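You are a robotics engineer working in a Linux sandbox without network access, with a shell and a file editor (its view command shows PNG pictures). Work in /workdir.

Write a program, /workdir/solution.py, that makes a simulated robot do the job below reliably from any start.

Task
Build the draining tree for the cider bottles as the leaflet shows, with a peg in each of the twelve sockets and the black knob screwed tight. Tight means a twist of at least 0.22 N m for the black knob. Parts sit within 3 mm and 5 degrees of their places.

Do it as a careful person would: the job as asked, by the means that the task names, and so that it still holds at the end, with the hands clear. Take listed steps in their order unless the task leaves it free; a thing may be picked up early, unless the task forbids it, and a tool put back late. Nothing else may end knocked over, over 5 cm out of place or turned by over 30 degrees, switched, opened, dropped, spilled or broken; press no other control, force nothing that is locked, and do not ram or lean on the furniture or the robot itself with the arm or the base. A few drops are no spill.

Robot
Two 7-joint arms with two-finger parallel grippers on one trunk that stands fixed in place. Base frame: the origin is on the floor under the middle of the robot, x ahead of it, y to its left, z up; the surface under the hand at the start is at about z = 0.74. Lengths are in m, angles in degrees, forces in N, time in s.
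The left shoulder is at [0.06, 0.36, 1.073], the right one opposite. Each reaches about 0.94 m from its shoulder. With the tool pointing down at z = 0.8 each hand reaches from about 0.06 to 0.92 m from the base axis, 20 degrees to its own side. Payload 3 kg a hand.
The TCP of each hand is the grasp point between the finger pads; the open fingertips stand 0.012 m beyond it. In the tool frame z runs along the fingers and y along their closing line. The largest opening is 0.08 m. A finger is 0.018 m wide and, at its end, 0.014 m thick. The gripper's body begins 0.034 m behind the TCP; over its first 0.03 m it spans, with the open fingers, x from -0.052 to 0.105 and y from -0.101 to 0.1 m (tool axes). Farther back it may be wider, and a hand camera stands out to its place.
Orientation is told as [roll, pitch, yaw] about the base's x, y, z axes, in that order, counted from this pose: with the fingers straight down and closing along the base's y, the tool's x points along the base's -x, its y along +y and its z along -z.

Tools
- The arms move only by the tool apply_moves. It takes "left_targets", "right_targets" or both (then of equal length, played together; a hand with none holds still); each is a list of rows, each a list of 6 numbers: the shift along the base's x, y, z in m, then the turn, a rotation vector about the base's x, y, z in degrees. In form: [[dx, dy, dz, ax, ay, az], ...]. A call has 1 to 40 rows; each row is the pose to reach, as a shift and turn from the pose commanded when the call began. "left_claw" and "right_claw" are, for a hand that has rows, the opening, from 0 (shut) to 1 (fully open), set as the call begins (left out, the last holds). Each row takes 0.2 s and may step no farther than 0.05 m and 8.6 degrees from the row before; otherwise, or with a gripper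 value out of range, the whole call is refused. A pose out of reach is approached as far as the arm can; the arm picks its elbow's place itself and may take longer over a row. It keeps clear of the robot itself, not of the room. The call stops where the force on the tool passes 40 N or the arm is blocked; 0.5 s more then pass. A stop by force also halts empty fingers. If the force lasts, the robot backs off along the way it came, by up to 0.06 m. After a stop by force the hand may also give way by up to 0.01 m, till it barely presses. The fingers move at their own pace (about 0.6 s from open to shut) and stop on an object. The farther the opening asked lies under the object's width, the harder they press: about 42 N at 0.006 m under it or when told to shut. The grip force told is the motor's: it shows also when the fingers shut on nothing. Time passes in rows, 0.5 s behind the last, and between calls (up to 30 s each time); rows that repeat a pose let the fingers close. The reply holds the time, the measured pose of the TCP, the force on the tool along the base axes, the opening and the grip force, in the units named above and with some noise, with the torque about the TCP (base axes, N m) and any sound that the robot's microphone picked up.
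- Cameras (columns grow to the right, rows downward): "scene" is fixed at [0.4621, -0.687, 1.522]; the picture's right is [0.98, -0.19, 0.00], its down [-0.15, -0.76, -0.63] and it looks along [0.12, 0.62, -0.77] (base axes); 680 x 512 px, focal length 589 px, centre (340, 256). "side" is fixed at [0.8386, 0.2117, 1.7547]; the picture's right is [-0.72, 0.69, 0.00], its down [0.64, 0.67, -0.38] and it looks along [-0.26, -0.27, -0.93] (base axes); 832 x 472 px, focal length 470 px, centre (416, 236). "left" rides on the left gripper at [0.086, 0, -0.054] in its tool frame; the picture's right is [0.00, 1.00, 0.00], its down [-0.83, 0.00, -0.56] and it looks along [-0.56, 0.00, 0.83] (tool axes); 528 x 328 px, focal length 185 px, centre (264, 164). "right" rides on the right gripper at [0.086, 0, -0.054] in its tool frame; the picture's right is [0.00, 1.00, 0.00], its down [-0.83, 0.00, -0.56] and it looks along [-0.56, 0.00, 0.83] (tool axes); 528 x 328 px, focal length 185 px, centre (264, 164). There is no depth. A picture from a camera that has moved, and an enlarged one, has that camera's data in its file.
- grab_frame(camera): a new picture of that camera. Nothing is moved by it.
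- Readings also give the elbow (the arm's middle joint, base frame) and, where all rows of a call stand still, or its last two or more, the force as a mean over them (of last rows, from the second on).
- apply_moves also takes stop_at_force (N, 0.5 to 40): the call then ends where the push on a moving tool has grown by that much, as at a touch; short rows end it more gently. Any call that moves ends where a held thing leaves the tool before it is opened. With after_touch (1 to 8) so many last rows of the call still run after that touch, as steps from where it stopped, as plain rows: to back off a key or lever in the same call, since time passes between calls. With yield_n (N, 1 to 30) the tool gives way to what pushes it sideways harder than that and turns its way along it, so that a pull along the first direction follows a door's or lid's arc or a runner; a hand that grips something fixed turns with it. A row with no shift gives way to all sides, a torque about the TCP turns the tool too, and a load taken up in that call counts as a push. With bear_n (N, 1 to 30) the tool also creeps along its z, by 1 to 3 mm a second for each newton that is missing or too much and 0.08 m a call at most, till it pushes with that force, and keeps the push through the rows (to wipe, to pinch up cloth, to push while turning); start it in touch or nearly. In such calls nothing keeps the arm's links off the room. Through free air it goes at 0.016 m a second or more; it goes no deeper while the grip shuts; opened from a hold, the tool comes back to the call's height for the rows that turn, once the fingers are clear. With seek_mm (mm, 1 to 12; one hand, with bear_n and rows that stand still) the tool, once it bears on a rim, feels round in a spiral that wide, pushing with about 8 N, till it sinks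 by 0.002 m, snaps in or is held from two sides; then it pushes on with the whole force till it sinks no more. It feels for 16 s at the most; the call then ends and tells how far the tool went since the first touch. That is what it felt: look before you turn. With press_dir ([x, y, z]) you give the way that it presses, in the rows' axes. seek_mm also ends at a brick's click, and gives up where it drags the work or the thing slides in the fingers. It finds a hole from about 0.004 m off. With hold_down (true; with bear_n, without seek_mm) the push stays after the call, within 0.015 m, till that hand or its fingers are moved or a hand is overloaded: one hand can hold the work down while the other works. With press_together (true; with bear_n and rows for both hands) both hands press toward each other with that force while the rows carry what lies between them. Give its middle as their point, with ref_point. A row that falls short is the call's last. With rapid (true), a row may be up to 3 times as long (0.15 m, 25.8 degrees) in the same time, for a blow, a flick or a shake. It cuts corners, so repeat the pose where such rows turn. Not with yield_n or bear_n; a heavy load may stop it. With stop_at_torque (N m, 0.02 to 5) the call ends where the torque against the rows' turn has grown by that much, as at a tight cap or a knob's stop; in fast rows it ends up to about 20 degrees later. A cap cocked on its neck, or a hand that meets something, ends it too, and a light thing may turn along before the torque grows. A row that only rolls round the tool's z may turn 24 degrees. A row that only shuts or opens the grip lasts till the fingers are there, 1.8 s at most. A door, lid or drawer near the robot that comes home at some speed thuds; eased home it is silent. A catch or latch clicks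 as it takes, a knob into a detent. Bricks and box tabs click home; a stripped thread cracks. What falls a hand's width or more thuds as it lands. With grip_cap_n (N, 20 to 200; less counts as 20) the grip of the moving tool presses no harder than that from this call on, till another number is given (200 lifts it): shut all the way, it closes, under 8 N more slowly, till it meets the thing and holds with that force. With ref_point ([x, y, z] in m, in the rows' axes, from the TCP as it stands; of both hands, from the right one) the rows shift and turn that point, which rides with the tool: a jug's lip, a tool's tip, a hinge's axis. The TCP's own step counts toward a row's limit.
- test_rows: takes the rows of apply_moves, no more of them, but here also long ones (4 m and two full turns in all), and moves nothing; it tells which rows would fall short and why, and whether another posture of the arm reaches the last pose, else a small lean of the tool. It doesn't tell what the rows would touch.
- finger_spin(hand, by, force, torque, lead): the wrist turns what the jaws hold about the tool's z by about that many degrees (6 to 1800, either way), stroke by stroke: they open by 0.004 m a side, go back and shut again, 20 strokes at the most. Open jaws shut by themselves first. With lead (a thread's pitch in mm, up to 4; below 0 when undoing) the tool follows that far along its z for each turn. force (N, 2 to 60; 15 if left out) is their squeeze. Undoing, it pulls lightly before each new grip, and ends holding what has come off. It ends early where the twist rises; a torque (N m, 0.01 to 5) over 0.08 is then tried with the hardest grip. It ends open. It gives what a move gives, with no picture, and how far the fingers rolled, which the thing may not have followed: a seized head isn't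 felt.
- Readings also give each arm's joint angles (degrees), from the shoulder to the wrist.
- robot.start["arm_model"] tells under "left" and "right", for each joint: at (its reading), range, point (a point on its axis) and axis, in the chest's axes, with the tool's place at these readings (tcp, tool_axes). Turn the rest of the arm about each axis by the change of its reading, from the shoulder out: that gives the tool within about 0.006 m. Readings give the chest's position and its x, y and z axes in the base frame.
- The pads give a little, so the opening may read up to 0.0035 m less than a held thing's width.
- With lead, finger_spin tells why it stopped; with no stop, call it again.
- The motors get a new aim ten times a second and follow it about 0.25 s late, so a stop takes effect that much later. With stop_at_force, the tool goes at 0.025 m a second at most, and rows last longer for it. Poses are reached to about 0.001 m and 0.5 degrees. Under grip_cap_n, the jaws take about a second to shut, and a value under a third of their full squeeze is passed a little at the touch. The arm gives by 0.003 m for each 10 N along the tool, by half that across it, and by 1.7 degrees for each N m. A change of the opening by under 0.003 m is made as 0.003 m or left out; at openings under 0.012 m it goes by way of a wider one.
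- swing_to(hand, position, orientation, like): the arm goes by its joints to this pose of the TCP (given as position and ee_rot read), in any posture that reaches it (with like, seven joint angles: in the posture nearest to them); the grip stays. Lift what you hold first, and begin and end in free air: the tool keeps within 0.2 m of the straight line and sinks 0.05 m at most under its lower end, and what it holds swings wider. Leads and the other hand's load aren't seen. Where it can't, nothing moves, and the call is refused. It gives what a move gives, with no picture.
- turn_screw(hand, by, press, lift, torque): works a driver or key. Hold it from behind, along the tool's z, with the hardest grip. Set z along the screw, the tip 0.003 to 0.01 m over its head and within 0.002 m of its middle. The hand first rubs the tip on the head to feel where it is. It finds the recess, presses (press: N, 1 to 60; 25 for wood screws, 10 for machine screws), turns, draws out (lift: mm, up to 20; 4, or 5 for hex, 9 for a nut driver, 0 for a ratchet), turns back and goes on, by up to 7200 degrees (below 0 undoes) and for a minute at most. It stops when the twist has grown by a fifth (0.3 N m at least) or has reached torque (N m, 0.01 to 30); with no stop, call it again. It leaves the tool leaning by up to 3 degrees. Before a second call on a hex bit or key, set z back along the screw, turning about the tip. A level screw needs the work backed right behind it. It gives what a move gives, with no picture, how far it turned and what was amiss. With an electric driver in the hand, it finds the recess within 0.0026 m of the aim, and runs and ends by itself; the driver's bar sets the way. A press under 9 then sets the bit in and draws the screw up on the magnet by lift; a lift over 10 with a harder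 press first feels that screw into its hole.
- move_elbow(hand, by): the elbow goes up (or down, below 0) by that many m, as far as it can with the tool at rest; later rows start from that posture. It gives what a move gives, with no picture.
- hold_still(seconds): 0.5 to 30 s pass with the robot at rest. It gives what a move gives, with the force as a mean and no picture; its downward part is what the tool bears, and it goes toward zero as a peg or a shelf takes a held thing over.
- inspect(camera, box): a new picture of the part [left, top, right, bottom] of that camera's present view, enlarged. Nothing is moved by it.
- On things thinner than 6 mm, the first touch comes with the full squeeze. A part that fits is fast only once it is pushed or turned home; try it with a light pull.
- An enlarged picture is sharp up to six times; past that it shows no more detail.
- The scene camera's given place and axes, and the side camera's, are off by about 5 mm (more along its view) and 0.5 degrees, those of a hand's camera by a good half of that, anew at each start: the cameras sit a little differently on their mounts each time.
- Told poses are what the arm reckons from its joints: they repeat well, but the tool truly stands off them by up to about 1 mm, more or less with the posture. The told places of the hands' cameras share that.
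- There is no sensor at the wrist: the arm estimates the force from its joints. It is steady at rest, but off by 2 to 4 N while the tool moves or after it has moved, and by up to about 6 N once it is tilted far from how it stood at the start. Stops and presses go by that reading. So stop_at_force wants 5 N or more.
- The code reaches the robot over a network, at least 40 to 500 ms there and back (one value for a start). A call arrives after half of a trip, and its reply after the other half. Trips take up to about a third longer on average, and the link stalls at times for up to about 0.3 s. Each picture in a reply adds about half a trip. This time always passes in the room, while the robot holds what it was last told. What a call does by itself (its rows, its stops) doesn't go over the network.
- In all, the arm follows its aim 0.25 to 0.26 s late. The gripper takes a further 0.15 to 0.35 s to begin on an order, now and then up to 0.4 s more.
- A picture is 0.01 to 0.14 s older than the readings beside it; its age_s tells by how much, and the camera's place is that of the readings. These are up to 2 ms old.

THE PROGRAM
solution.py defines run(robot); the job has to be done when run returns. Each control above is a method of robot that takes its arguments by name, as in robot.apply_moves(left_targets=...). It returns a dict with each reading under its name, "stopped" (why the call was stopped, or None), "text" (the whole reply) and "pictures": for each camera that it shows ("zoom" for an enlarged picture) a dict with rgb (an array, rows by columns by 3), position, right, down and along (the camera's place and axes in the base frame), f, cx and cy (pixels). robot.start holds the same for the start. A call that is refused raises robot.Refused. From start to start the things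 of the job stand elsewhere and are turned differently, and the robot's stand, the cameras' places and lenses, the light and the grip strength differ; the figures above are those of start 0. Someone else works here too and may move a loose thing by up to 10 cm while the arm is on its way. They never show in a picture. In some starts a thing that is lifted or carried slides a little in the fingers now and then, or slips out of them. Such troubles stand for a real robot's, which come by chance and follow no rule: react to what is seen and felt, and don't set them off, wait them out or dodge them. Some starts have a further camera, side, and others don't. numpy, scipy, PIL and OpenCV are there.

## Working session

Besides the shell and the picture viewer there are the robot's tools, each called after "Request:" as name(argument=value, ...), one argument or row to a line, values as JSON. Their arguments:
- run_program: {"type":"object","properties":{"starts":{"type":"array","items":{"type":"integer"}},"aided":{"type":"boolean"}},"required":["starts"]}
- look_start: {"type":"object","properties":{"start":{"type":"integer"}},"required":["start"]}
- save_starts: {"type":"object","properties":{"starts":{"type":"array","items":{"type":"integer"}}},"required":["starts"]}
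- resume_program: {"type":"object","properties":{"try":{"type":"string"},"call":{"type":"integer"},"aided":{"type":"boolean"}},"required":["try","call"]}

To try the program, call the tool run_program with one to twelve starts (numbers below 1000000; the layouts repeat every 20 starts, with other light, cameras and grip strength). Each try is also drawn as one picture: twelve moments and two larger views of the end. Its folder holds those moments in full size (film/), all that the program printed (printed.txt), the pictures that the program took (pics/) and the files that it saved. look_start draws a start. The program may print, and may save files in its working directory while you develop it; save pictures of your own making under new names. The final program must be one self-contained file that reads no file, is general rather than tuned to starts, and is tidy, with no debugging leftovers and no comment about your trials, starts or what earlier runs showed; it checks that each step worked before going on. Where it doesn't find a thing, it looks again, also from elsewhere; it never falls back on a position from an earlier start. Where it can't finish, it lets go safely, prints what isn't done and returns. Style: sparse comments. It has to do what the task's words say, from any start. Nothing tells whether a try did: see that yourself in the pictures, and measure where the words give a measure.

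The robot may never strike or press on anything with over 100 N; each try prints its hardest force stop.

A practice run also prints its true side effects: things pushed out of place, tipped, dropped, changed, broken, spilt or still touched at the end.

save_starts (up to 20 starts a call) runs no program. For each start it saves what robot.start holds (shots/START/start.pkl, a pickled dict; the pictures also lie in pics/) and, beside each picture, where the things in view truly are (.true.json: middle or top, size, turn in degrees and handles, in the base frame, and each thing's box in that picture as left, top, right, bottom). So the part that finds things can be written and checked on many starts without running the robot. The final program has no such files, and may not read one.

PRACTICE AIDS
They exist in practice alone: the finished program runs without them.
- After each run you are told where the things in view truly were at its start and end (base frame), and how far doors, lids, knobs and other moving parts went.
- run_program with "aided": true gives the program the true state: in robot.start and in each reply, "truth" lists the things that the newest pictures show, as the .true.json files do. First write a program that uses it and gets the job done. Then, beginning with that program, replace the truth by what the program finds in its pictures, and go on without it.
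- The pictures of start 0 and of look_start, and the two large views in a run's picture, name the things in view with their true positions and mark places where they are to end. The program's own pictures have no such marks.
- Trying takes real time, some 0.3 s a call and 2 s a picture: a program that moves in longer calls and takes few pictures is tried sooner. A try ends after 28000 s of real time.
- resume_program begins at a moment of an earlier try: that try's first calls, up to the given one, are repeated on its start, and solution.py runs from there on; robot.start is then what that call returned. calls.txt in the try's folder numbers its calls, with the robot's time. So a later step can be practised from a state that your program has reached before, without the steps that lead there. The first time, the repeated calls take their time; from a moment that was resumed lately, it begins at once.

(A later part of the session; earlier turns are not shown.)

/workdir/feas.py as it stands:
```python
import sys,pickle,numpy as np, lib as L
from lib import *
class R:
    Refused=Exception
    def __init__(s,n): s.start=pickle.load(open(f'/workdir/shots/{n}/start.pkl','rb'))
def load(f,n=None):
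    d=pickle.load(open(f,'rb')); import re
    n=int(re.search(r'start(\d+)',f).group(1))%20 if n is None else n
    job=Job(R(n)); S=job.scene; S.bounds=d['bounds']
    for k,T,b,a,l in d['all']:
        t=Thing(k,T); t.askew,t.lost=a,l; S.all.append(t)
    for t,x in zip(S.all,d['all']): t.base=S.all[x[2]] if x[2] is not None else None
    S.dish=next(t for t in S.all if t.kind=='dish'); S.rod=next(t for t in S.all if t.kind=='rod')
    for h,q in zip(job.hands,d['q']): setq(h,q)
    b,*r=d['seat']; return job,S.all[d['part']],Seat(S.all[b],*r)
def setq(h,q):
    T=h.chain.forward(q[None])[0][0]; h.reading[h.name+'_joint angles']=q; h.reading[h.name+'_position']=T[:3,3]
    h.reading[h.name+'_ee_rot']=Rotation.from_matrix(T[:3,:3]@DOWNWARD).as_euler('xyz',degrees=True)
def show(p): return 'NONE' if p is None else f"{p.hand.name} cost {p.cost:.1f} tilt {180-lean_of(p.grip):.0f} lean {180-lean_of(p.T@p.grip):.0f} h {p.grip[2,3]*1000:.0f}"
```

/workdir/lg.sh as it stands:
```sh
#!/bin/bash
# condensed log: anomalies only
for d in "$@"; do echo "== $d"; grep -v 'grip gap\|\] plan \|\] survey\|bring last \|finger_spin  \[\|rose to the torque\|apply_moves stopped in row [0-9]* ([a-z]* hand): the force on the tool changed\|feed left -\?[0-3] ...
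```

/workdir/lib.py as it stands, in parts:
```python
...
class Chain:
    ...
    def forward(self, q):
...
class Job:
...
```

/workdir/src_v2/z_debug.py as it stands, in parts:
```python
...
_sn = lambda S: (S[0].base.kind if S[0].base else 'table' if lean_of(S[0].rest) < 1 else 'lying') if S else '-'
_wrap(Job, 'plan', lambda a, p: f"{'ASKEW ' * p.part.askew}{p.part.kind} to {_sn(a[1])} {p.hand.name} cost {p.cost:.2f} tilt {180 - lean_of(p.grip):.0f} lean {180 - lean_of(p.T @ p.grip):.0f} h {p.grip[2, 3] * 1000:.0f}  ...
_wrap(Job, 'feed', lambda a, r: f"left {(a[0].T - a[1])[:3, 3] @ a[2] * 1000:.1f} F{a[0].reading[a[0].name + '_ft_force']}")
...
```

Request:
run_program(
  starts=[0,2,3,5,6,7,9,10,11,12],
  aided=true,
)

```text
start 0: the program ran to its end; ended at 99 s after 61 calls; force stops 0; side effects: none; picture: runs/021_start0/film.png
truly, at the start (base frame, m): enamel drip dish middle [0.602, -0.02, 0.856], turned -72.0 degrees; six-socket hub middle [0.75, 0.197, 0.773], turned 104.0 degrees; tree peg middle [0.598, 0.29, 0.799], turned -111.0 degrees; tree peg middle [0.581, 0.245, 0.799], turned -111.0 degrees; tree peg middle [0.564, 0.2, 0.799], turned -111.0 degrees; tree peg middle [0.643, 0.273, 0.799], turned -111.0 degrees; tree peg middle [0.626, 0.228, 0.799], turned -111.0 degrees; tree peg middle [0.608, 0.183, 0.799], turned -111.0 degrees; six-socket hub middle [0.782, -0.366, 0.773], turned 152.0 degrees; tree peg middle [0.477, -0.2, 0.799], turned -96.0 degrees; tree peg middle [0.472, -0.248, 0.799], turned -96.0 degrees; tree peg middle [0.466, -0.295, 0.799], turned -96.0 degrees; tree peg middle [0.525, -0.205, 0.799], turned -96.0 degrees; tree peg middle [0.519, -0.253, 0.799], turned -96.0 degrees;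 tree peg middle [0.514, -0.301, 0.799], turned -96.0 degrees; blue spacer middle [0.413, 0.372, 0.762], turned 160.0 degrees
truly, at the end (base frame, m): enamel drip dish middle [0.602, -0.02, 0.856], turned -72.0 degrees; six-socket hub middle [0.8, 0.195, 0.776], turned 14.0 degrees; tree peg middle [0.598, 0.29, 0.799], turned -111.0 degrees; tree peg middle [0.581, 0.245, 0.799], turned -111.0 degrees; tree peg middle [0.564, 0.2, 0.799], turned -111.0 degrees; tree peg middle [0.643, 0.273, 0.799], turned -111.0 degrees; tree peg middle [0.626, 0.228, 0.799], turned -111.0 degrees; tree peg middle [0.608, 0.183, 0.799], turned -111.0 degrees; six-socket hub middle [0.782, -0.366, 0.773], turned 152.0 degrees; tree peg middle [0.477, -0.2, 0.799], turned -96.0 degrees; tree peg middle [0.472, -0.248, 0.799], turned -96.0 degrees; tree peg middle [0.466, -0.295, 0.799], turned -96.0 degrees; tree peg middle [0.525, -0.205, 0.799], turned -96.0 degrees; tree peg middle [0.519, -0.253, 0.799], turned -96.0 degrees; tree peg middle [0.514, -0.301, 0.799], turned -96.0 degrees; blue spacer middle [0.413, 0.372, 0.762], turned 160.0 degrees
the hub has slipped out of the fingers; trying again
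CRASH

start 2: the program ran to its end; ended at 165 s after 86 calls; force stops 0; side effects: none; picture: runs/021_start2/film.png
truly, at the start (base frame, m): enamel drip dish middle [0.685, -0.008, 0.856], turned 98.0 degrees; six-socket hub middle [0.828, 0.21, 0.773], turned -9.0 degrees; tree peg middle [0.629, 0.326, 0.799], turned -64.0 degrees; tree peg middle [0.65, 0.283, 0.799], turned -64.0 degrees; tree peg middle [0.671, 0.24, 0.799], turned -64.0 degrees; tree peg middle [0.672, 0.347, 0.799], turned -64.0 degrees; tree peg middle [0.693, 0.304, 0.799], turned -64.0 degrees; tree peg middle [0.714, 0.261, 0.799], turned -64.0 degrees; six-socket hub middle [0.721, -0.198, 0.773], turned 98.0 degrees; tree peg middle [0.497, -0.197, 0.799], turned -112.0 degrees; tree peg middle [0.479, -0.241, 0.799], turned -112.0 degrees; tree peg middle [0.461, -0.286, 0.799], turned -112.0 degrees; tree peg middle [0.542, -0.215, 0.799], turned -112.0 degrees; tree peg middle [0.523, -0.259, 0.799], turned -112.0 degrees; tree peg middle [0.505, -0.304, 0.799], turned -112.0 degrees; blue spacer middle [0.641, 0.152, 0.762], turned -111.0 degrees
truly, at the end (base frame, m): enamel drip dish middle [0.685, -0.008, 0.856], turned 98.0 degrees; six-socket hub middle [0.874, -0.105, 0.773], turned -82.0 degrees; tree peg middle [0.629, 0.326, 0.799], turned -64.0 degrees; tree peg middle [0.65, 0.283, 0.799], turned -64.0 degrees; tree peg middle [0.671, 0.24, 0.799], turned -64.0 degrees; tree peg middle [0.672, 0.347, 0.799], turned -64.0 degrees; tree peg middle [0.693, 0.304, 0.799], turned -64.0 degrees; tree peg middle [0.714, 0.261, 0.799], turned -64.0 degrees; six-socket hub middle [0.717, -0.062, 0.778], turned -29.0 degrees; tree peg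 middle [0.497, -0.197, 0.799], turned -112.0 degrees; tree peg middle [0.479, -0.241, 0.799], turned -112.0 degrees; tree peg middle [0.461, -0.286, 0.799], turned -112.0 degrees; tree peg middle [0.542, -0.215, 0.799], turned -112.0 degrees; tree peg middle [0.523, -0.259, 0.799], turned -112.0 degrees; tree peg middle [0.505, -0.304, 0.799], turned -112.0 degrees; blue spacer middle [0.641, 0.152, 0.762], turned -111.0 degrees
the hub has slipped out of the fingers; trying again
the hub has slipped out of the fingers; trying again
CRASH

start 3: the program ran to its end; ended at 227 s after 117 calls; force stops 0; side effects: none; picture: runs/021_start3/film.png
truly, at the start (base frame, m): enamel drip dish middle [0.562, 0.131, 0.856], turned -10.0 degrees; six-socket hub middle [0.542, 0.391, 0.773], turned 77.0 degrees; tree peg middle [0.304, 0.397, 0.799], turned -75.0 degrees; tree peg middle [0.316, 0.351, 0.799], turned -75.0 degrees; tree peg middle [0.329, 0.304, 0.799], turned -75.0 degrees; tree peg middle [0.351, 0.409, 0.799], turned -75.0 degrees; tree peg middle [0.363, 0.363, 0.799], turned -75.0 degrees; tree peg middle [0.375, 0.317, 0.799], turned -75.0 degrees; six-socket hub middle [0.543, -0.308, 0.773], turned -115.0 degrees; tree peg middle [0.406, -0.045, 0.799], turned -125.0 degrees; tree peg middle [0.378, -0.084, 0.799], turned -125.0 degrees; tree peg middle [0.35, -0.123, 0.799], turned -125.0 degrees; tree peg middle [0.445, -0.072, 0.799], turned -125.0 degrees; tree peg middle [0.417, -0.111, 0.799], turned -125.0 degrees; tree peg middle [0.389, -0.151, 0.799], turned -125.0 degrees; blue spacer middle [0.694, 0.308, 0.762], turned 50.0 degrees
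truly, at the end (base frame, m): enamel drip dish middle [0.562, 0.131, 0.856], turned -10.0 degrees; six-socket hub middle [0.626, 0.308, 0.773], turned 25.0 degrees; tree peg middle [0.304, 0.397, 0.799], turned -75.0 degrees; tree peg middle [0.316, 0.351, 0.799], turned -75.0 degrees; tree peg middle [0.329, 0.304, 0.799], turned -75.0 degrees; tree peg middle [0.351, 0.409, 0.799], turned -75.0 degrees; tree peg middle [0.363, 0.363, 0.799], turned -75.0 degrees; tree peg middle [0.375, 0.317, 0.799], turned -75.0 degrees; six-socket hub middle [0.563, 0.131, 0.803], turned -105.0 degrees; tree peg middle [0.406, -0.045, 0.799], turned -125.0 degrees; tree peg middle [0.378, -0.084, 0.799], turned -125.0 degrees; tree peg middle [0.35, -0.123, 0.799], turned -125.0 degrees; tree peg middle [0.68, 0.144, 0.765], turned -149.0 degrees; tree peg middle [0.417, -0.111, 0.799], turned -125.0 degrees; tree peg middle [0.389, -0.151, 0.799], turned -125.0 degrees; blue spacer middle [0.694, 0.308, 0.762], turned 50.0 degrees
the hub has slipped out of the fingers; trying again
the peg has slipped out of the fingers; trying again
CRASH

start 5: the program ran to its end; ended at 212 s after 102 calls; force stops 0; side effects: none; picture: runs/021_start5/film.png
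truly, at the start (base frame, m): enamel drip dish middle [0.456, 0.111, 0.856], turned -150.0 degrees; six-socket hub middle [0.706, 0.115, 0.773], turned -120.0 degrees; tree peg middle [0.452, 0.424, 0.799], turned -97.0 degrees; tree peg middle [0.446, 0.376, 0.799], turned -97.0 degrees; tree peg middle [0.44, 0.328, 0.799], turned -97.0 degrees; tree peg middle [0.499, 0.418, 0.799], turned -97.0 degrees; tree peg middle [0.494, 0.37, 0.799], turned -97.0 degrees; tree peg middle [0.488, 0.323, 0.799], turned -97.0 degrees; six-socket hub middle [0.604, -0.128, 0.773], turned 15.0 degrees; tree peg middle [0.415, -0.096, 0.799], turned -103.0 degrees; tree peg middle [0.405, -0.143, 0.799], turned -103.0 degrees; tree peg middle [0.394, -0.189, 0.799], turned -103.0 degrees; tree peg middle [0.462, -0.107, 0.799], turned -103.0 degrees; tree peg middle [0.451, -0.153, 0.799], turned -103.0 degrees; tree peg middle [0.441, -0.2, 0.799], turned -103.0 degrees; blue spacer middle [0.557, 0.305, 0.762], turned -151.0 degrees
truly, at the end (base frame, m): enamel drip dish middle [0.456, 0.111, 0.856], turned -150.0 degrees; six-socket hub middle [0.646, 0.178, 0.773], turned 132.0 degrees; tree peg middle [0.452, 0.424, 0.799], turned -97.0 degrees; tree peg middle [0.446, 0.376, 0.799], turned -97.0 degrees; tree peg middle [0.44, 0.328, 0.799], turned -97.0 degrees; tree peg middle [0.499, 0.418, 0.799], turned -97.0 degrees; tree peg middle [0.494, 0.37, 0.799], turned -97.0 degrees; tree peg middle [0.488, 0.323, 0.799], turned -97.0 degrees; six-socket hub middle [0.722, 0.132, 0.776], turned -82.0 degrees; tree peg middle [0.415, -0.096, 0.799], turned -103.0 degrees; tree peg middle [0.405, -0.143, 0.799], turned -103.0 degrees; tree peg middle [0.394, -0.189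, 0.799], turned -103.0 degrees; tree peg middle [0.462, -0.107, 0.799], turned -103.0 degrees; tree peg middle [0.451, -0.153, 0.799], turned -103.0 degrees; tree peg middle [0.441, -0.2, 0.799], turned -103.0 degrees; blue spacer middle [0.557, 0.305, 0.762], turned -151.0 degrees
the hub has slipped out of the fingers; trying again
the hub has slipped out of the fingers; trying again
CRASH

start 6: the program ran to its end; ended at 847 s after 1289 calls; force stops 0; side effects: bt peg01 is still touched; picture: runs/021_start6/film.png
truly, at the start (base frame, m): enamel drip dish middle [0.401, 0.078, 0.856], turned -91.0 degrees; six-socket hub middle [0.55, 0.385, 0.773], turned 43.0 degrees; tree peg middle [0.393, 0.433, 0.799], turned -101.0 degrees; tree peg middle [0.384, 0.386, 0.799], turned -101.0 degrees; tree peg middle [0.374, 0.338, 0.799], turned -101.0 degrees; tree peg middle [0.44, 0.423, 0.799], turned -101.0 degrees; tree peg middle [0.431, 0.376, 0.799], turned -101.0 degrees; tree peg middle [0.421, 0.329, 0.799], turned -101.0 degrees; six-socket hub middle [0.608, -0.001, 0.773], turned -71.0 degrees; tree peg middle [0.358, -0.095, 0.799], turned -93.0 degrees; tree peg middle [0.356, -0.143, 0.799], turned -93.0 degrees; tree peg middle [0.353, -0.191, 0.799], turned -93.0 degrees; tree peg middle [0.406, -0.097, 0.799], turned -93.0 degrees; tree peg middle [0.404, -0.145, 0.799], turned -93.0 degrees; tree peg middle [0.401, -0.193, 0.799], turned -93.0 degrees; blue spacer middle [0.374, 0.233, 0.762], turned -134.0 degrees
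truly, at the end (base frame, m): enamel drip dish middle [0.308, 0.084, 0.856], turned -90.0 degrees; six-socket hub middle [0.309, 0.084, 0.803], turned 30.0 degrees; tree peg middle [0.393, 0.433, 0.799], turned -101.0 degrees; tree peg middle [0.27, 0.355, 0.921], turned -81.0 degrees; tree peg middle [0.373, 0.338, 0.799], turned -100.0 degrees; tree peg middle [0.44, 0.423, 0.799], turned -101.0 degrees; tree peg middle [0.431, 0.376, 0.799], turned -101.0 degrees; tree peg middle [0.308, 0.136, 0.824], turned -69.0 degrees; six-socket hub middle [0.608, -0.001, 0.773], turned -71.0 degrees; tree peg middle [0.355, 0.058, 0.824], turned -49.0 degrees; tree peg middle [0.356, -0.142, 0.799], turned -93.0 degrees; tree peg middle [0.354, -0.19, 0.799], turned -93.0 degrees; tree peg middle [0.309, 0.032, 0.824], turned -84.0 degrees; tree peg middle [0.264, 0.057, 0.824], turned 173.0 degrees; tree peg middle [0.354, 0.11, 0.824], turned -36.0 degrees; blue spacer middle [0.374, 0.233, 0.762], turned -134.0 degrees
the peg doesn't go in; trying again
the peg doesn't go in; trying again
CRASH

start 7: the program ran to its end; ended at 344 s after 188 calls; force stops 0; side effects: none; picture: runs/021_start7/film.png
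truly, at the start (base frame, m): enamel drip dish middle [0.536, -0.038, 0.856], turned -68.0 degrees; six-socket hub middle [0.328, 0.173, 0.773], turned 84.0 degrees; tree peg middle [0.41, 0.255, 0.799], turned -90.0 degrees; tree peg middle [0.411, 0.207, 0.799], turned -90.0 degrees; tree peg middle [0.411, 0.159, 0.799], turned -90.0 degrees; tree peg middle [0.458, 0.255, 0.799], turned -90.0 degrees; tree peg middle [0.459, 0.207, 0.799], turned -90.0 degrees; tree peg middle [0.459, 0.159, 0.799], turned -90.0 degrees; six-socket hub middle [0.559, -0.302, 0.773], turned 51.0 degrees; tree peg middle [0.391, -0.227, 0.799], turned -84.0 degrees; tree peg middle [0.396, -0.275, 0.799], turned -84.0 degrees; tree peg middle [0.402, -0.322, 0.799], turned -84.0 degrees; tree peg middle [0.439, -0.222, 0.799], turned -84.0 degrees; tree peg middle [0.444, -0.269, 0.799], turned -84.0 degrees; tree peg middle [0.449, -0.317, 0.799], turned -84.0 degrees; blue spacer middle [0.647, 0.153, 0.762], turned 173.0 degrees
truly, at the end (base frame, m): enamel drip dish middle [0.536, -0.038, 0.856], turned -68.0 degrees; six-socket hub middle [0.536, -0.038, 0.803], turned 93.0 degrees; tree peg middle [0.539, -0.091, 0.824], turned 159.0 degrees; tree peg middle [0.411, 0.206, 0.799], turned -91.0 degrees; tree peg middle [0.411, 0.158, 0.799], turned -91.0 degrees; tree peg middle [0.583, -0.063, 0.824], turned -159.0 degrees; tree peg middle [0.534, 0.014, 0.824], turned -78.0 degrees; tree peg middle [0.459, 0.158, 0.799], turned -91.0 degrees; six-socket hub middle [0.576, -0.202, 0.773], turned 55.0 degrees; tree peg middle [0.391, -0.227, 0.799], turned -84.0 degrees; tree peg middle [0.396, -0.275, 0.799], turned -84.0 degrees; tree peg middle [0.402, -0.323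, 0.799], turned -84.0 degrees; tree peg middle [0.472, -0.115, 0.767], turned 137.0 degrees; tree peg middle [0.444, -0.27, 0.799], turned -84.0 degrees; tree peg middle [0.58, -0.01, 0.824], turned -149.0 degrees; blue spacer middle [0.647, 0.153, 0.762], turned 173.0 degrees
the hub has slipped out of the fingers; trying again
the peg has slipped out of the fingers; trying again
CRASH

start 9: the program ran to its end; ended at 262 s after 164 calls; force stops 0; side effects: none; picture: runs/021_start9/film.png
truly, at the start (base frame, m): enamel drip dish middle [0.469, 0.108, 0.856], turned -3.0 degrees; six-socket hub middle [0.718, 0.279, 0.773], turned 106.0 degrees; tree peg middle [0.448, 0.369, 0.799], turned -62.0 degrees; tree peg middle [0.47, 0.327, 0.799], turned -62.0 degrees; tree peg middle [0.493, 0.285, 0.799], turned -62.0 degrees; tree peg middle [0.49, 0.392, 0.799], turned -62.0 degrees; tree peg middle [0.513, 0.349, 0.799], turned -62.0 degrees; tree peg middle [0.535, 0.307, 0.799], turned -62.0 degrees; six-socket hub middle [0.703, 0.132, 0.773], turned -69.0 degrees; tree peg middle [0.435, -0.076, 0.799], turned -72.0 degrees; tree peg middle [0.45, -0.122, 0.799], turned -72.0 degrees; tree peg middle [0.465, -0.167, 0.799], turned -72.0 degrees; tree peg middle [0.48, -0.061, 0.799], turned -72.0 degrees; tree peg middle [0.495, -0.107, 0.799], turned -72.0 degrees; tree peg middle [0.511, -0.152, 0.799], turned -72.0 degrees; blue spacer middle [0.555, 0.495, 0.762], turned 1.0 degrees
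truly, at the end (base frame, m): enamel drip dish middle [0.469, 0.108, 0.856], turned -3.0 degrees; six-socket hub middle [0.659, 0.205, 0.773], turned 90.0 degrees; tree peg middle [0.448, 0.369, 0.799], turned -62.0 degrees; tree peg middle [0.47, 0.327, 0.799], turned -62.0 degrees; tree peg middle [0.521, 0.106, 0.824], turned -107.0 degrees; tree peg middle [0.49, 0.392, 0.799], turned -62.0 degrees; tree peg middle [0.497, 0.152, 0.824], turned -19.0 degrees; tree peg middle [0.535, 0.307, 0.799], turned -62.0 degrees; six-socket hub middle [0.469, 0.108, 0.803], turned -62.0 degrees; tree peg middle [0.435, -0.076, 0.799], turned -72.0 degrees; tree peg middle [0.45, -0.122, 0.799], turned -72.0 degrees; tree peg middle [0.638, -0.197, 0.745], turned -69.0 degrees; tree peg middle [0.48, -0.061, 0.799], turned -72.0 degrees; tree peg middle [0.495, -0.107, 0.799], turned -72.0 degrees; tree peg middle [0.493, 0.062, 0.824], turned -112.0 degrees; blue spacer middle [0.555, 0.495, 0.762], turned 1.0 degrees
the hub has slipped out of the fingers; trying again
the peg has slipped out of the fingers; trying again
CRASH

start 10: the program ran to its end; ended at 205 s after 98 calls; force stops 0; side effects: none; picture: runs/021_start10/film.png
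truly, at the start (base frame, m): enamel drip dish middle [0.525, 0.085, 0.856], turned -4.0 degrees; six-socket hub middle [0.724, 0.225, 0.773], turned 88.0 degrees; tree peg middle [0.466, 0.393, 0.799], turned -78.0 degrees; tree peg middle [0.476, 0.346, 0.799], turned -78.0 degrees; tree peg middle [0.487, 0.3, 0.799], turned -78.0 degrees; tree peg middle [0.513, 0.403, 0.799], turned -78.0 degrees; tree peg middle [0.523, 0.357, 0.799], turned -78.0 degrees; tree peg middle [0.533, 0.31, 0.799], turned -78.0 degrees; six-socket hub middle [0.722, -0.193, 0.773], turned -15.0 degrees; tree peg middle [0.438, -0.119, 0.799], turned -90.0 degrees; tree peg middle [0.438, -0.167, 0.799], turned -90.0 degrees; tree peg middle [0.438, -0.215, 0.799], turned -90.0 degrees; tree peg middle [0.486, -0.119, 0.799], turned -90.0 degrees; tree peg middle [0.486, -0.167, 0.799], turned -90.0 degrees; tree peg middle [0.486, -0.215, 0.799], turned -90.0 degrees; blue spacer middle [0.409, 0.383, 0.762], turned -78.0 degrees
truly, at the end (base frame, m): enamel drip dish middle [0.436, 0.086, 0.856], turned -6.0 degrees; six-socket hub middle [0.679, 0.208, 0.773], turned 87.0 degrees; tree peg middle [0.466, 0.393, 0.799], turned -78.0 degrees; tree peg middle [0.476, 0.346, 0.799], turned -78.0 degrees; tree peg middle [0.487, 0.3, 0.799], turned -78.0 degrees; tree peg middle [0.513, 0.403, 0.799], turned -78.0 degrees; tree peg middle [0.523, 0.357, 0.799], turned -78.0 degrees; tree peg middle [0.533, 0.31, 0.799], turned -78.0 degrees; six-socket hub middle [0.624, -0.025, 0.773], turned 0.0 degrees; tree peg middle [0.438, -0.119, 0.799], turned -90.0 degrees; tree peg middle [0.438, -0.167, 0.799], turned -90.0 degrees; tree peg middle [0.438, -0.215, 0.799], turned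 -90.0 degrees; tree peg middle [0.486, -0.119, 0.799], turned -90.0 degrees; tree peg middle [0.486, -0.167, 0.799], turned -90.0 degrees; tree peg middle [0.486, -0.215, 0.799], turned -90.0 degrees; blue spacer middle [0.409, 0.383, 0.762], turned -78.0 degrees
the hub has slipped out of the fingers; trying again
the hub has slipped out of the fingers; trying again
CRASH

start 11: the program ran to its end; ended at 195 s after 148 calls; force stops 0; side effects: none; picture: runs/021_start11/film.png
truly, at the start (base frame, m): enamel drip dish middle [0.75, 0.006, 0.856], turned 97.0 degrees; six-socket hub middle [0.786, 0.245, 0.773], turned 136.0 degrees; tree peg middle [0.511, 0.293, 0.799], turned -101.0 degrees; tree peg middle [0.502, 0.246, 0.799], turned -101.0 degrees; tree peg middle [0.492, 0.199, 0.799], turned -101.0 degrees; tree peg middle [0.558, 0.284, 0.799], turned -101.0 degrees; tree peg middle [0.549, 0.237, 0.799], turned -101.0 degrees; tree peg middle [0.539, 0.19, 0.799], turned -101.0 degrees; six-socket hub middle [0.822, -0.233, 0.773], turned 135.0 degrees; tree peg middle [0.553, -0.173, 0.799], turned -119.0 degrees; tree peg middle [0.53, -0.215, 0.799], turned -119.0 degrees; tree peg middle [0.507, -0.257, 0.799], turned -119.0 degrees; tree peg middle [0.595, -0.196, 0.799], turned -119.0 degrees; tree peg middle [0.572, -0.238, 0.799], turned -119.0 degrees; tree peg middle [0.549, -0.28, 0.799], turned -119.0 degrees; blue spacer middle [0.579, 0.007, 0.762], turned 50.0 degrees
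truly, at the end (base frame, m): enamel drip dish middle [0.75, 0.006, 0.856], turned 97.0 degrees; six-socket hub middle [0.75, 0.006, 0.803], turned 135.0 degrees; tree peg middle [0.505, 0.301, 0.799], turned -109.0 degrees; tree peg middle [0.489, 0.255, 0.799], turned -109.0 degrees; tree peg middle [0.474, 0.209, 0.799], turned -108.0 degrees; tree peg middle [0.551, 0.285, 0.799], turned -109.0 degrees; tree peg middle [0.536, 0.24, 0.799], turned -109.0 degrees; tree peg middle [0.516, 0.193, 0.799], turned -108.0 degrees; six-socket hub middle [0.822, -0.233, 0.773], turned 135.0 degrees; tree peg middle [0.553, -0.173, 0.799], turned -119.0 degrees; tree peg middle [0.53, -0.215, 0.799], turned -119.0 degrees; tree peg middle [0.507, -0.257, 0.799], turned -119.0 degrees; tree peg middle [0.569, 0.204, 0.765], turned 7.0 degrees; tree peg middle [0.572, -0.238, 0.799], turned -119.0 degrees; tree peg middle [0.549, -0.28, 0.799], turned -119.0 degrees; blue spacer middle [0.579, 0.007, 0.762], turned 50.0 degrees
CRASH

start 12: the program ran to its end; ended at 95 s after 56 calls; force stops 0; side effects: none; picture: runs/021_start12/film.png
truly, at the start (base frame, m): enamel drip dish middle [0.668, 0.006, 0.856], turned -77.0 degrees; six-socket hub middle [0.766, 0.224, 0.773], turned -7.0 degrees; tree peg middle [0.568, 0.282, 0.799], turned -90.0 degrees; tree peg middle [0.567, 0.234, 0.799], turned -90.0 degrees; tree peg middle [0.567, 0.186, 0.799], turned -90.0 degrees; tree peg middle [0.616, 0.282, 0.799], turned -90.0 degrees; tree peg middle [0.615, 0.234, 0.799], turned -90.0 degrees; tree peg middle [0.615, 0.186, 0.799], turned -90.0 degrees; six-socket hub middle [0.891, -0.266, 0.773], turned 11.0 degrees; tree peg middle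 [0.606, -0.176, 0.799], turned -81.0 degrees; tree peg middle [0.614, -0.223, 0.799], turned -81.0 degrees; tree peg middle [0.621, -0.27, 0.799], turned -81.0 degrees; tree peg middle [0.653, -0.168, 0.799], turned -81.0 degrees; tree peg middle [0.661, -0.215, 0.799], turned -81.0 degrees; tree peg middle [0.669, -0.263, 0.799], turned -81.0 degrees; blue spacer middle [0.499, 0.229, 0.762], turned -85.0 degrees
truly, at the end (base frame, m): enamel drip dish middle [0.668, 0.006, 0.856], turned -77.0 degrees; six-socket hub middle [0.754, 0.148, 0.776], turned -25.0 degrees; tree peg middle [0.568, 0.282, 0.799], turned -90.0 degrees; tree peg middle [0.567, 0.234, 0.799], turned -90.0 degrees; tree peg middle [0.567, 0.186, 0.799], turned -90.0 degrees; tree peg middle [0.616, 0.282, 0.799], turned -90.0 degrees; tree peg middle [0.615, 0.234, 0.799], turned -90.0 degrees; tree peg middle [0.615, 0.186, 0.799], turned -90.0 degrees; six-socket hub middle [0.891, -0.266, 0.773], turned 11.0 degrees; tree peg middle [0.606, -0.176, 0.799], turned -81.0 degrees; tree peg middle [0.614, -0.223, 0.799], turned -81.0 degrees; tree peg middle [0.621, -0.27, 0.799], turned -81.0 degrees; tree peg middle [0.653, -0.168, 0.799], turned -81.0 degrees; tree peg middle [0.661, -0.215, 0.799], turned -81.0 degrees; tree peg middle [0.669, -0.263, 0.799], turned -81.0 degrees; blue spacer middle [0.499, 0.229, 0.762], turned -85.0 degrees
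the hub has slipped out of the fingers; trying again
CRASH
```

```bash
cd /workdir; grep -h CRASH runs/021_start*/log.txt | cut -c1-230 | sed 's/^\[[0-9|]*\]//' | sort | uniq -c; W=150 ./lg.sh runs/021_start6 | grep -v 'seated' | head -40;  W=200 ./lg.sh runs/021_start11 | tail -12
```

```text
      1    REFUSED swing_to it found no way there; nothing moved q [847|799] CRASH fillFormat:1008 < __init__:999 < <lambda>:469 < _get_format_function:530 < _array2string:597 < wrapper:571 < array2string:798 < _array_str_impleme
      4  CRASH <lambda>:1866 < _jplan:1884 < choose:1594 < advance:1723 < install:1734 < add_pegs:1760 < run:1783 < run:1888 TypeError("can't multiply sequence by non-int of type 'numpy.bool'")
      5  CRASH <lambda>:1866 < _jplan:1884 < choose:1594 < advance:1723 < install:1734 < thread:1755 < <lambda>:1774 < run:1783 < run:1888 TypeError("can't multiply sequence by non-int of type 'numpy.bool'")
== runs/021_start6
[36|25] fit#11 measure_rod rod share 0.32 d[-0.5 -1. 0.2] r[-0.1 -0. -0. ] at[400. 76.4 740.2] L0
[43|30] find dish cpu 0.6
[92|57] thread hub -26.7 truth[-0.1 -0.7 0. ] dyaw 0.3 cpu 8.2
[178|121] REFUSED swing_to it found no way there; nothing moved q [60.5 53.1 2.9 57.7 -2.5 69.2 44.8] to [ 63. 41.2 8.9 82.6 -16.7 90.5 31. ]
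[243|161] REFUSED swing_to it found no way there; nothing moved q [63.4 51.8 3.7 66.2 -3.7 61.9 48.9] to [ 69.1 18. 12.4 123. -42.2 61.3 4.5]
[291|215] feed: TROUBLE the peg doesn't go in
[302|225] set_down cpu 1.2
[320|237] REFUSED swing_to it found no way there; nothing moved q [63.4 52.2 3.7 65.4 -3.6 62.5 19. ] to [ 68.4 16.4 13.4 125.8 -44.3 59.5 3.7]
[368|291] feed: TROUBLE the peg doesn't go in
[380|301] set_down cpu 1.2
[398|313] REFUSED swing_to it found no way there; nothing moved q [67.3 54.3 -0.1 65.8 -6.4 46.1 22.6] to [ 58. 4.3 38.1 125.5 -35.7 48.4 -10.2]
[403|314] REFUSED swing_to it found no way there; nothing moved q [ 26.2 71.4 80.2 81.9 -79.9 75.7 34.7] to [ 43.7 40.9 48. 108.6 -64.3 57.7 19.2]
[404|315] REFUSED swing_to it found no way there; nothing moved q [ 26.3 71.4 80.2 81.8 -79.9 75.7 34.7] to [ 43.7 40.9 48. 108.6 -64.3 57.7 19.2]
[405|316] REFUSED swing_to it found no way there; nothing moved q [ 26.3 71.4 80.2 81.8 -79.9 75.7 34.7] to [ 43.7 40.9 48. 108.6 -64.3 57.7 19.2]
[406|317] REFUSED swing_to it found no way there; nothing moved q [ 26.3 71.4 80.2 81.8 -79.9 75.7 34.7] to [ 43.7 40.9 48. 108.6 -64.3 57.7 19.2]
[407|318] REFUSED swing_to it found no way there; nothing moved q [ 26.3 71.4 80.2 81.8 -79.9 75.7 34.7] to [ 43.7 40.9 48. 108.6 -64.3 57.7 19.2]
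[408|319] REFUSED swing_to it found no way there; nothing moved q [ 26.3 71.4 80.2 81.8 -79.9 75.7 34.7] to [ 43.7 40.9 48. 108.6 -64.3 57.7 19.2]
[409|320] REFUSED swing_to it found no way there; nothing moved q [ 26.3 71.4 80.2 81.8 -79.9 75.7 34.7] to [ 43.7 40.9 48. 108.6 -64.3 57.7 19.2]
[410|321] REFUSED swing_to it found no way there; nothing moved q [ 26.3 71.4 80.2 81.8 -79.9 75.7 34.7] to [ 43.7 40.9 48. 108.6 -64.3 57.7 19.2]
[411|322] REFUSED swing_to it found no way there; nothing moved q [ 26.3 71.4 80.2 81.8 -79.9 75.7 34.7] to [ 43.7 40.9 48. 108.6 -64.3 57.7 19.2]
[412|323] REFUSED swing_to it found no way there; nothing moved q [ 26.3 71.4 80.2 81.8 -79.9 75.7 34.7] to [ 43.7 40.9 48. 108.6 -64.3 57.7 19.2]
[412|324] REFUSED swing_to it found no way there; nothing moved q [ 26.3 71.4 80.2 81.8 -79.9 75.7 34.7] to [ 43.7 40.9 48. 108.6 -64.3 57.7 19.2]
[413|325] REFUSED swing_to it found no way there; nothing moved q [ 26.3 71.4 80.2 81.8 -79.9 75.7 34.7] to [ 43.7 40.9 48. 108.6 -64.3 57.7 19.2]
[414|326] REFUSED swing_to it found no way there; nothing moved q [ 26.3 71.4 80.2 81.8 -79.9 75.7 34.7] to [ 43.7 40.9 48. 108.6 -64.3 57.7 19.2]
[415|327] REFUSED swing_to it found no way there; nothing moved q [ 26.3 71.4 80.2 81.8 -79.9 75.7 34.7] to [ 43.7 40.9 48. 108.6 -64.3 57.7 19.2]
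[416|328] REFUSED swing_to it found no way there; nothing moved q [ 26.3 71.4 80.2 81.8 -79.9 75.7 34.7] to [ 43.7 40.9 48. 108.6 -64.3 57.7 19.2]
[417|329] REFUSED swing_to it found no way there; nothing moved q [ 26.3 71.4 80.2 81.8 -79.9 75.7 34.7] to [ 43.7 40.9 48. 108.6 -64.3 57.7 19.2]
[418|330] REFUSED swing_to it found no way there; nothing moved q [ 26.3 71.4 80.2 81.8 -79.9 75.7 34.7] to [ 43.7 40.9 48. 108.6 -64.3 57.7 19.2]
[419|331] REFUSED swing_to it found no way there; nothing moved q [ 26.3 71.4 80.2 81.8 -79.9 75.7 34.7] to [ 43.7 40.9 48. 108.6 -64.3 57.7 19.2]
[420|332] REFUSED swing_to it found no way there; nothing moved q [ 26.3 71.4 80.2 81.8 -79.9 75.7 34.7] to [ 43.7 40.9 48. 108.6 -64.3 57.7 19.2]
[421|333] REFUSED swing_to it found no way there; nothing moved q [ 26.3 71.4 80.2 81.8 -79.9 75.7 34.7] to [ 43.7 40.9 48. 108.6 -64.3 57.7 19.2]
[422|334] REFUSED swing_to it found no way there; nothing moved q [ 26.3 71.4 80.2 81.8 -79.9 75.7 34.7] to [ 43.7 40.9 48. 108.6 -64.3 57.7 19.2]
[423|335] REFUSED swing_to it found no way there; nothing moved q [ 26.3 71.4 80.2 81.8 -79.9 75.7 34.7] to [ 43.7 40.9 48. 108.6 -64.3 57.7 19.2]
[424|336] REFUSED swing_to it found no way there; nothing moved q [ 26.3 71.4 80.2 81.8 -79.9 75.7 34.7] to [ 43.7 40.9 48. 108.6 -64.3 57.7 19.2]
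[424|337] REFUSED swing_to it found no way there; nothing moved q [ 26.3 71.4 80.2 81.8 -79.9 75.7 34.7] to [ 43.7 40.9 48. 108.6 -64.3 57.7 19.2]
[425|338] REFUSED swing_to it found no way there; nothing moved q [ 26.3 71.4 80.2 81.8 -79.9 75.7 34.7] to [ 43.7 40.9 48. 108.6 -64.3 57.7 19.2]
[426|339] REFUSED swing_to it found no way there; nothing moved q [ 26.3 71.4 80.2 81.8 -79.9 75.7 34.7] to [ 43.7 40.9 48. 108.6 -64.3 57.7 19.2]
[427|340] REFUSED swing_to it found no way there; nothing moved q [ 26.3 71.4 80.2 81.8 -79.9 75.7 34.7] to [ 43.7 40.9 48. 108.6 -64.3 57.7 19.2]
[428|341] REFUSED swing_to it found no way there; nothing moved q [ 26.3 71.4 80.2 81.8 -79.9 75.7 34.7] to [ 43.7 40.9 48. 108.6 -64.3 57.7 19.2]
== runs/021_start11
[29|23] find knob cpu 0.5
[74|47] fit#15 seated hub share 0.00 d[-0. 0. 0.] r[0. 0. 0.] at[747.9 4.3 770. ] L0 truth[-2.1 -1.7 -0. ] dyaw 15.0
[83|52] thread hub 15.3 truth[-0.1 0.3 -0. ] dyaw 0.3 cpu 7.4
[170|130] feed left 14.0 F[-0.5, -0.9, 0.7] cpu 0.2
[172|133] fit#20 seated peg share 0.00 d[0. 0. 0.] r[0. 0. 0.] at[534.9 192.6 744. ] L0 truth[19.1 -0.4 0. ]
[180|137] fit#21 seated peg share 0.00 d[0. 0. 0.] r[0. 0. 0.] at[534.9 192.6 744. ] L0 truth[19.1 -0.4 0. ]
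[183|143] search peg 1 cpu 0.8 0.84[572 204 763]L68 0.40[551 228 774]L64 0.36[543 215 774]L65 0.32[552 250 778]L65
[195|148] search peg 2 cpu 1.2 0.47[557 211 770]L71 0.39[561 206 773]L74 0.33[514 225 777]L88 0.30[544 222 775]L107
[195|148] recover peg found L70 at[559.6 207.2 768.8] truth[-9.4 3.2 3.8] cpu 5.3
[195|148] CRASH <lambda>:1866 < _jplan:1884 < choose:1594 < advance:1723 < install:1734 < add_pegs:1760 < run:1783 < run:1888 TypeError("can't multiply sequence by non-int of type 'numpy.bool'")
[195|148] real 305 cpu 45
```

```bash
cd /workdir; sed -i "s/{'ASKEW ' \* p.part.askew}/{'ASKEW ' * bool(p.part.askew)}/" src/z_debug.py; awk -F'[][|]' '$3>=52 && $3<=133' runs/021_start11/log.txt | sed 's/  */ /g' | cut -c1-150 | awk '/force on the tool changed/{n++; if(n%6!=1) next} {print}' | head -40; echo; awk -F'[][|]' '$3>=150 && $3<=226' runs/021_start6/log.txt | sed 's/  */ /g; s/the force on the tool changed by as much as w//' | cut -c1-170 | awk '/stopped in row/{n++; if(n%6!=1) next} {print}' | head -30
```

```text
[83|52] fit#16 seated hub share 0.73 d[ 0.1 -0.1 0.5] r[-0.1 0.2 0.3] at[750. 5.2 770.5] L0 truth[ 0.1 -0.7 0.5] dyaw 0.3
[83|52] thread hub 15.3 truth[-0.1 0.3 -0. ] dyaw 0.3 cpu 7.4
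[83|52] plan NONE peg to hub cpu 1.4
[83|52] plan peg to block left cost 0.69 tilt 0 lean 0 h 88 at[ 596.2 -195.7 744. ] q[ 43. 54. 4. 63. -4. 64. -101.] cpu 1.1
[91|58] fit#17 settle block share 0.89 d[ 1.4 -1.6 0. ] r[0. 0.1 0.4] at[ 551.1 -227.2 740. ] L0
[94|60] grip gap 0.0093
[99|63] fit#18 measure_hold peg share 0.60 d[ 0.2 -0.1 -0. ] r[-0. -0. 0.] at[540.4 191.5 795.1] L0 truth[ 0.4 -0.6 0.1]
[99|63] fit#19 settle block share 0.86 d[ 0.1 -0.4 0. ] r[-0. 0. 0.6] at[521.9 244.7 740. ] L0
[99|63] bring last 0 q[ 20. 11. -0. 135. -0. 34. -37.] gap 0.0093 cpu 0.5
[101|66] left apply_moves stopped in row 3 (left hand): the force on the tool changed by as much as w p[535.8 192.4 857.7] gap 0.0093
[114|78] left apply_moves stopped in row 2 (left hand): the force on the tool changed by as much as w p[536.1 191.3 857.2] gap 0.0093
[126|90] left apply_moves stopped in row 2 (left hand): the force on the tool changed by as much as w p[535. 190.7 856.7] gap 0.0093
[138|102] left apply_moves stopped in row 2 (left hand): the force on the tool changed by as much as w p[532.7 194.5 855. ] gap 0.0093
[151|114] left apply_moves stopped in row 2 (left hand): the force on the tool changed by as much as w p[539.3 190.6 853.5] gap 0.0093
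[164|126] left apply_moves stopped in row 3 (left hand): the force on the tool changed by as much as w p[540.8 190.5 848.2] gap 0.0093
[170|130] feed left 14.0 F[-0.5, -0.9, 0.7] cpu 0.2
[172|133] fit#20 seated peg share 0.00 d[0. 0. 0.] r[0. 0. 0.] at[534.9 192.6 744. ] L0 truth[19.1 -0.4 0. ]

[238|158] fit#44 settle block share 0.85 d[-0.4 0.2 0. ] r[ 0. -0. 0.] at[407.5 380.6 740. ] L0
[240|160] grip gap 0.0092
[243|161] REFUSED swing_to it found no way there; nothing moved q [63.4 51.8 3.7 66.2 -3.7 61.9 48.9] to [ 69.1 18. 12.4 123. -42.2 61.3 4.5]
[248|163] fit#45 measure_hold peg share 0.93 d[0.4 0. 0.1] r[-0. -0.2 -0. ] at[299.5 211.6 810.3] L21 truth[ 0.1 0.5 -0.2]
[248|163] fit#46 settle pads share 0.65 d[ 2.1 -1.6 -0. ] r[-0. -0. 1.8] at[307.8 82.8 770. ] L0
[248|163] bring last 0 q[ 31. 48. 56. 96. -57. 78. 38.] gap 0.0092 cpu 1.0
[291|215] feed: TROUBLE the peg doesn't go in
[295|219] fit#47 measure_hold peg share 0.77 d[ 0. -0. -0.2] r[-0. 0. -0.] at[374.3 338.4 795.4] L0 truth[0.3 0.5 0.4]
[295|219] fit#48 settle block share 0.89 d[-1. 0.9 0. ] r[ 0. -0. 0.] at[407.9 381.3 740. ] L0
[295|219] bring last 0 q[63. 52. 4. 66. -4. 62. 34.] gap 0.0092 cpu 1.0
[298|222] right apply_moves stopped in row 4 (right hand): the force on the tool changed by as much as p[375.5 339.4 832.2] gap 0.0092
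[300|222] feed left -0.1 F[-1.0, -0.6, -0.1] cpu 0.0
[302|225] fit#49 seated peg share 0.91 d[ 0.3 0.3 -0.3] r[ 0.1 0. -0. ] at[374.6 339.4 743.7] L0 truth[-0. 0.4 -0.3]
[302|225] set_down cpu 1.2
```

View /workdir/runs/021_start6/film.png

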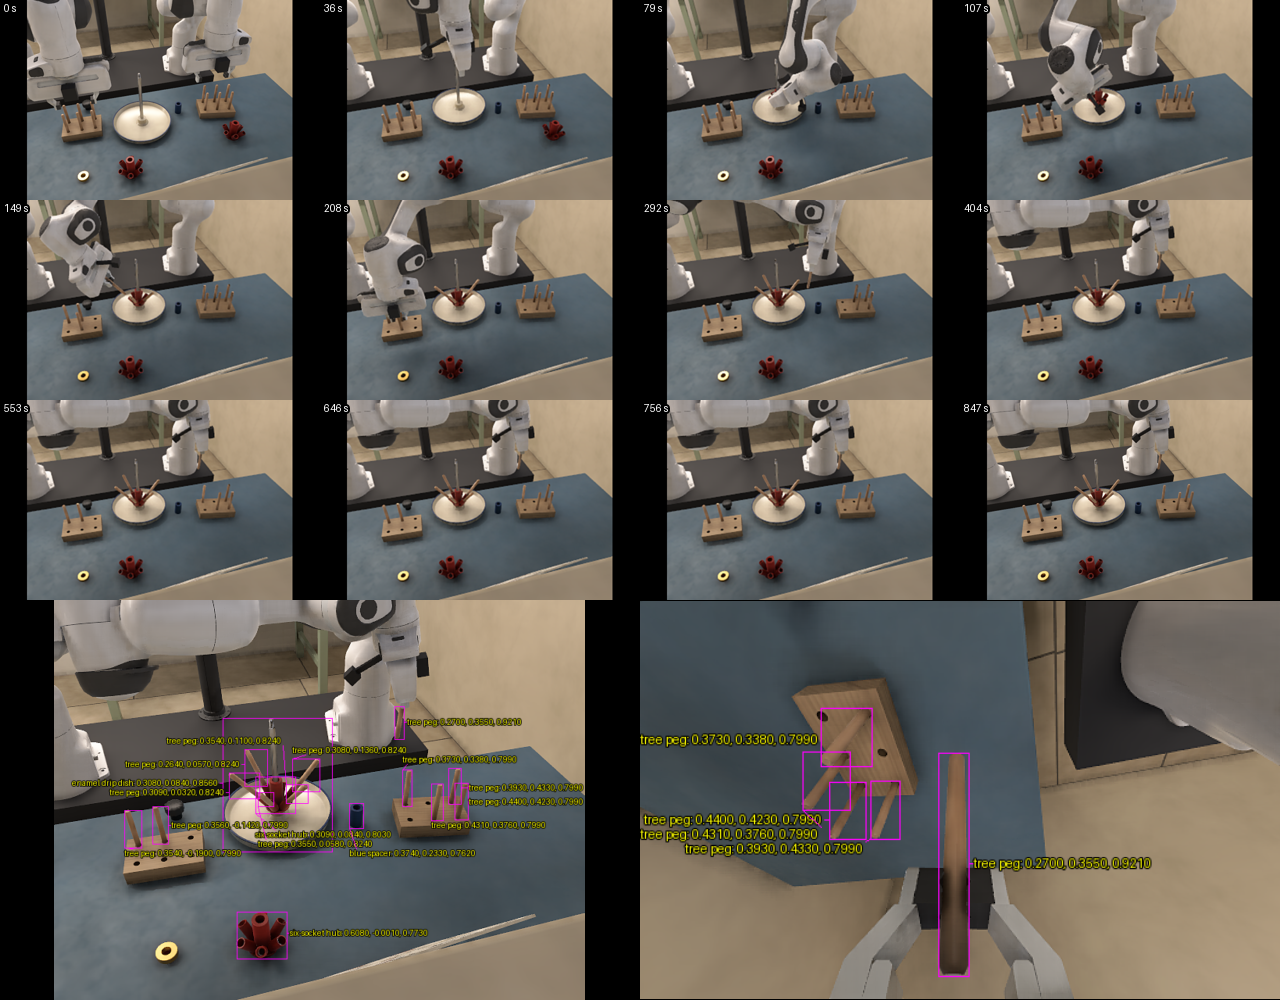

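```bash
cd /workdir; sed -n '160,168p;313,318p' runs/021_start6/calls.txt | cut -c1-200; grep -h REFUSED runs/0{18,19,20}*/log.txt runs/021_start[^6]*/log.txt | cut -c1-200 | head; cat > t12.py <<'E'
from feas import *
job=Job(R(6))
for h in job.hands:
    print(h.name,'park',h.parking.round(),'rest',h.rest.round(),h.chain.low,h.chain.high)
    print(h.chain.forward(h.parking[None])[1][0].round(3))
h=job.hands[1]
for q in ([63.4,51.8,3.7,66.2,-3.7,61.9,48.9],[69.1,18.,12.4,123.,-42.2,61.3,4.5],[26.3,71.4,80.2,81.8,-79.9,75.7,34.7],[43.7,40.9,48.,108.6,-64.3,57.7,19.2],[63.,41.2,8.9,82.6,-16.7,90.5,31.]):
    T,J,_=h.chain.forward(np.array([q])); print(T[0,:3,3].round(3),T[0,:3,2].round(2),T[0,:3,0].round(2),J[0,3:].round(2).tolist())
E
python3 t12.py
cat > solution.py <<'E'
import numpy as np
def run(robot):
    S=robot.start
    print(S['text'][:900])
    p=np.array(S['right_position'])
    for tgt in ([0.33,0.3,0.92],[0.27,0.3,0.92],[0.27,0.2,0.92],[0.2,0.1,0.9],[0.15,0.0,0.9],[0.3,0.45,0.92],[0.4,0.5,0.92],[0.4,0.6,0.95]):
        r=robot.test_rows(right_targets=[[*(np.array(tgt)-p).tolist(),0,0,0]])
        print(tgt,r['text'][:330])
E
```

```text
160 241.4 s apply_moves
161 242.6 s apply_moves
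162 248.2 s apply_moves
163 248.3 s inspect
164 249.9 s apply_moves
165 250.8 s apply_moves
166 251.6 s apply_moves
167 252.4 s apply_moves
168 253.2 s apply_moves
313 398.5 s apply_moves
314 403.4 s apply_moves
315 404.3 s apply_moves
316 405.2 s apply_moves
317 406.1 s apply_moves
318 407.1 s apply_moves
[237|151]   REFUSED swing_to it found no way there; nothing moved q [62.2 52.8  2.5 64.4 -2.3 62.8 48.4] to [ 41.5   4.3  37.7 126.3 -63.5  36.2  20.4]
[216|153]   REFUSED swing_to it found no way there; nothing moved q [ 16.9 -19.4   0.4 140.8  85.3   9.8  78.3] to [ 51.2  16.6  -9.6 126.4 135.2  -3.8  98.2]
left park [-43. -42.  -7. 143.  -4.  78. -17.] rest [ -0. -40.  -0. 136.  -0.  83.  -0.] [-164.  -99. -164.   26. -164.  -33. -209.] [164.  99. 164. 174. 164. 179. 119.]
[[ 0.06   0.36   1.073]
 [ 0.06   0.36   1.073]
 [-0.094  0.218  1.309]
 [-0.056  0.266  1.364]
 [ 0.21   0.556  1.367]
 [ 0.21   0.556  1.367]
 [ 0.27   0.62   1.26 ]]
right park [-43. -42.  -7. 143.  -4.  78. -17.] rest [  0. -40.   0. 136.   0.  83.  -0.] [-164.  -99. -164.   26. -164.  -33. -209.] [164.  99. 164. 174. 164. 179. 119.]
[[ 0.06  -0.36   1.073]
 [ 0.06  -0.36   1.073]
 [-0.095 -0.218  1.309]
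 [-0.056 -0.266  1.364]
 [ 0.209 -0.556  1.367]
 [ 0.209 -0.556  1.367]
 [ 0.27  -0.62   1.26 ]]
[0.375 0.338 0.89 ] [ 0.01  0.   -1.  ] [-0.95 -0.32 -0.01] [[0.19, -0.09, 1.2], [0.34, 0.26, 1.1], [0.34, 0.26, 1.1], [0.37, 0.34, 0.99]]
[0.222 0.135 0.897] [ 0.5  -0.28 -0.82] [ 0.15 -0.9   0.4 ] [[0.11, -0.19, 1.35], [0.14, 0.12, 1.1], [0.14, 0.12, 1.1], [0.17, 0.16, 0.98]]
[0.268 0.358 0.954] [ 0.12  0.18 -0.98] [-0.29 -0.94 -0.2 ] [[0.3, -0.15, 1.16], [0.27, 0.24, 1.14], [0.27, 0.24, 1.14], [0.26, 0.34, 1.05]]
[0.143 0.26  0.862] [ 0.36  0.04 -0.93] [ 0.3  -0.95  0.07] [[0.2, -0.14, 1.28], [0.12, 0.18, 1.07], [0.12, 0.18, 1.07], [0.11, 0.26, 0.96]]
[0.306 0.186 0.896] [ 0.01 -0.57 -0.82] [-0.7  -0.59  0.4 ] [[0.17, -0.11, 1.26], [0.28, 0.23, 1.11], [0.28, 0.23, 1.11], [0.31, 0.24, 0.98]]
```

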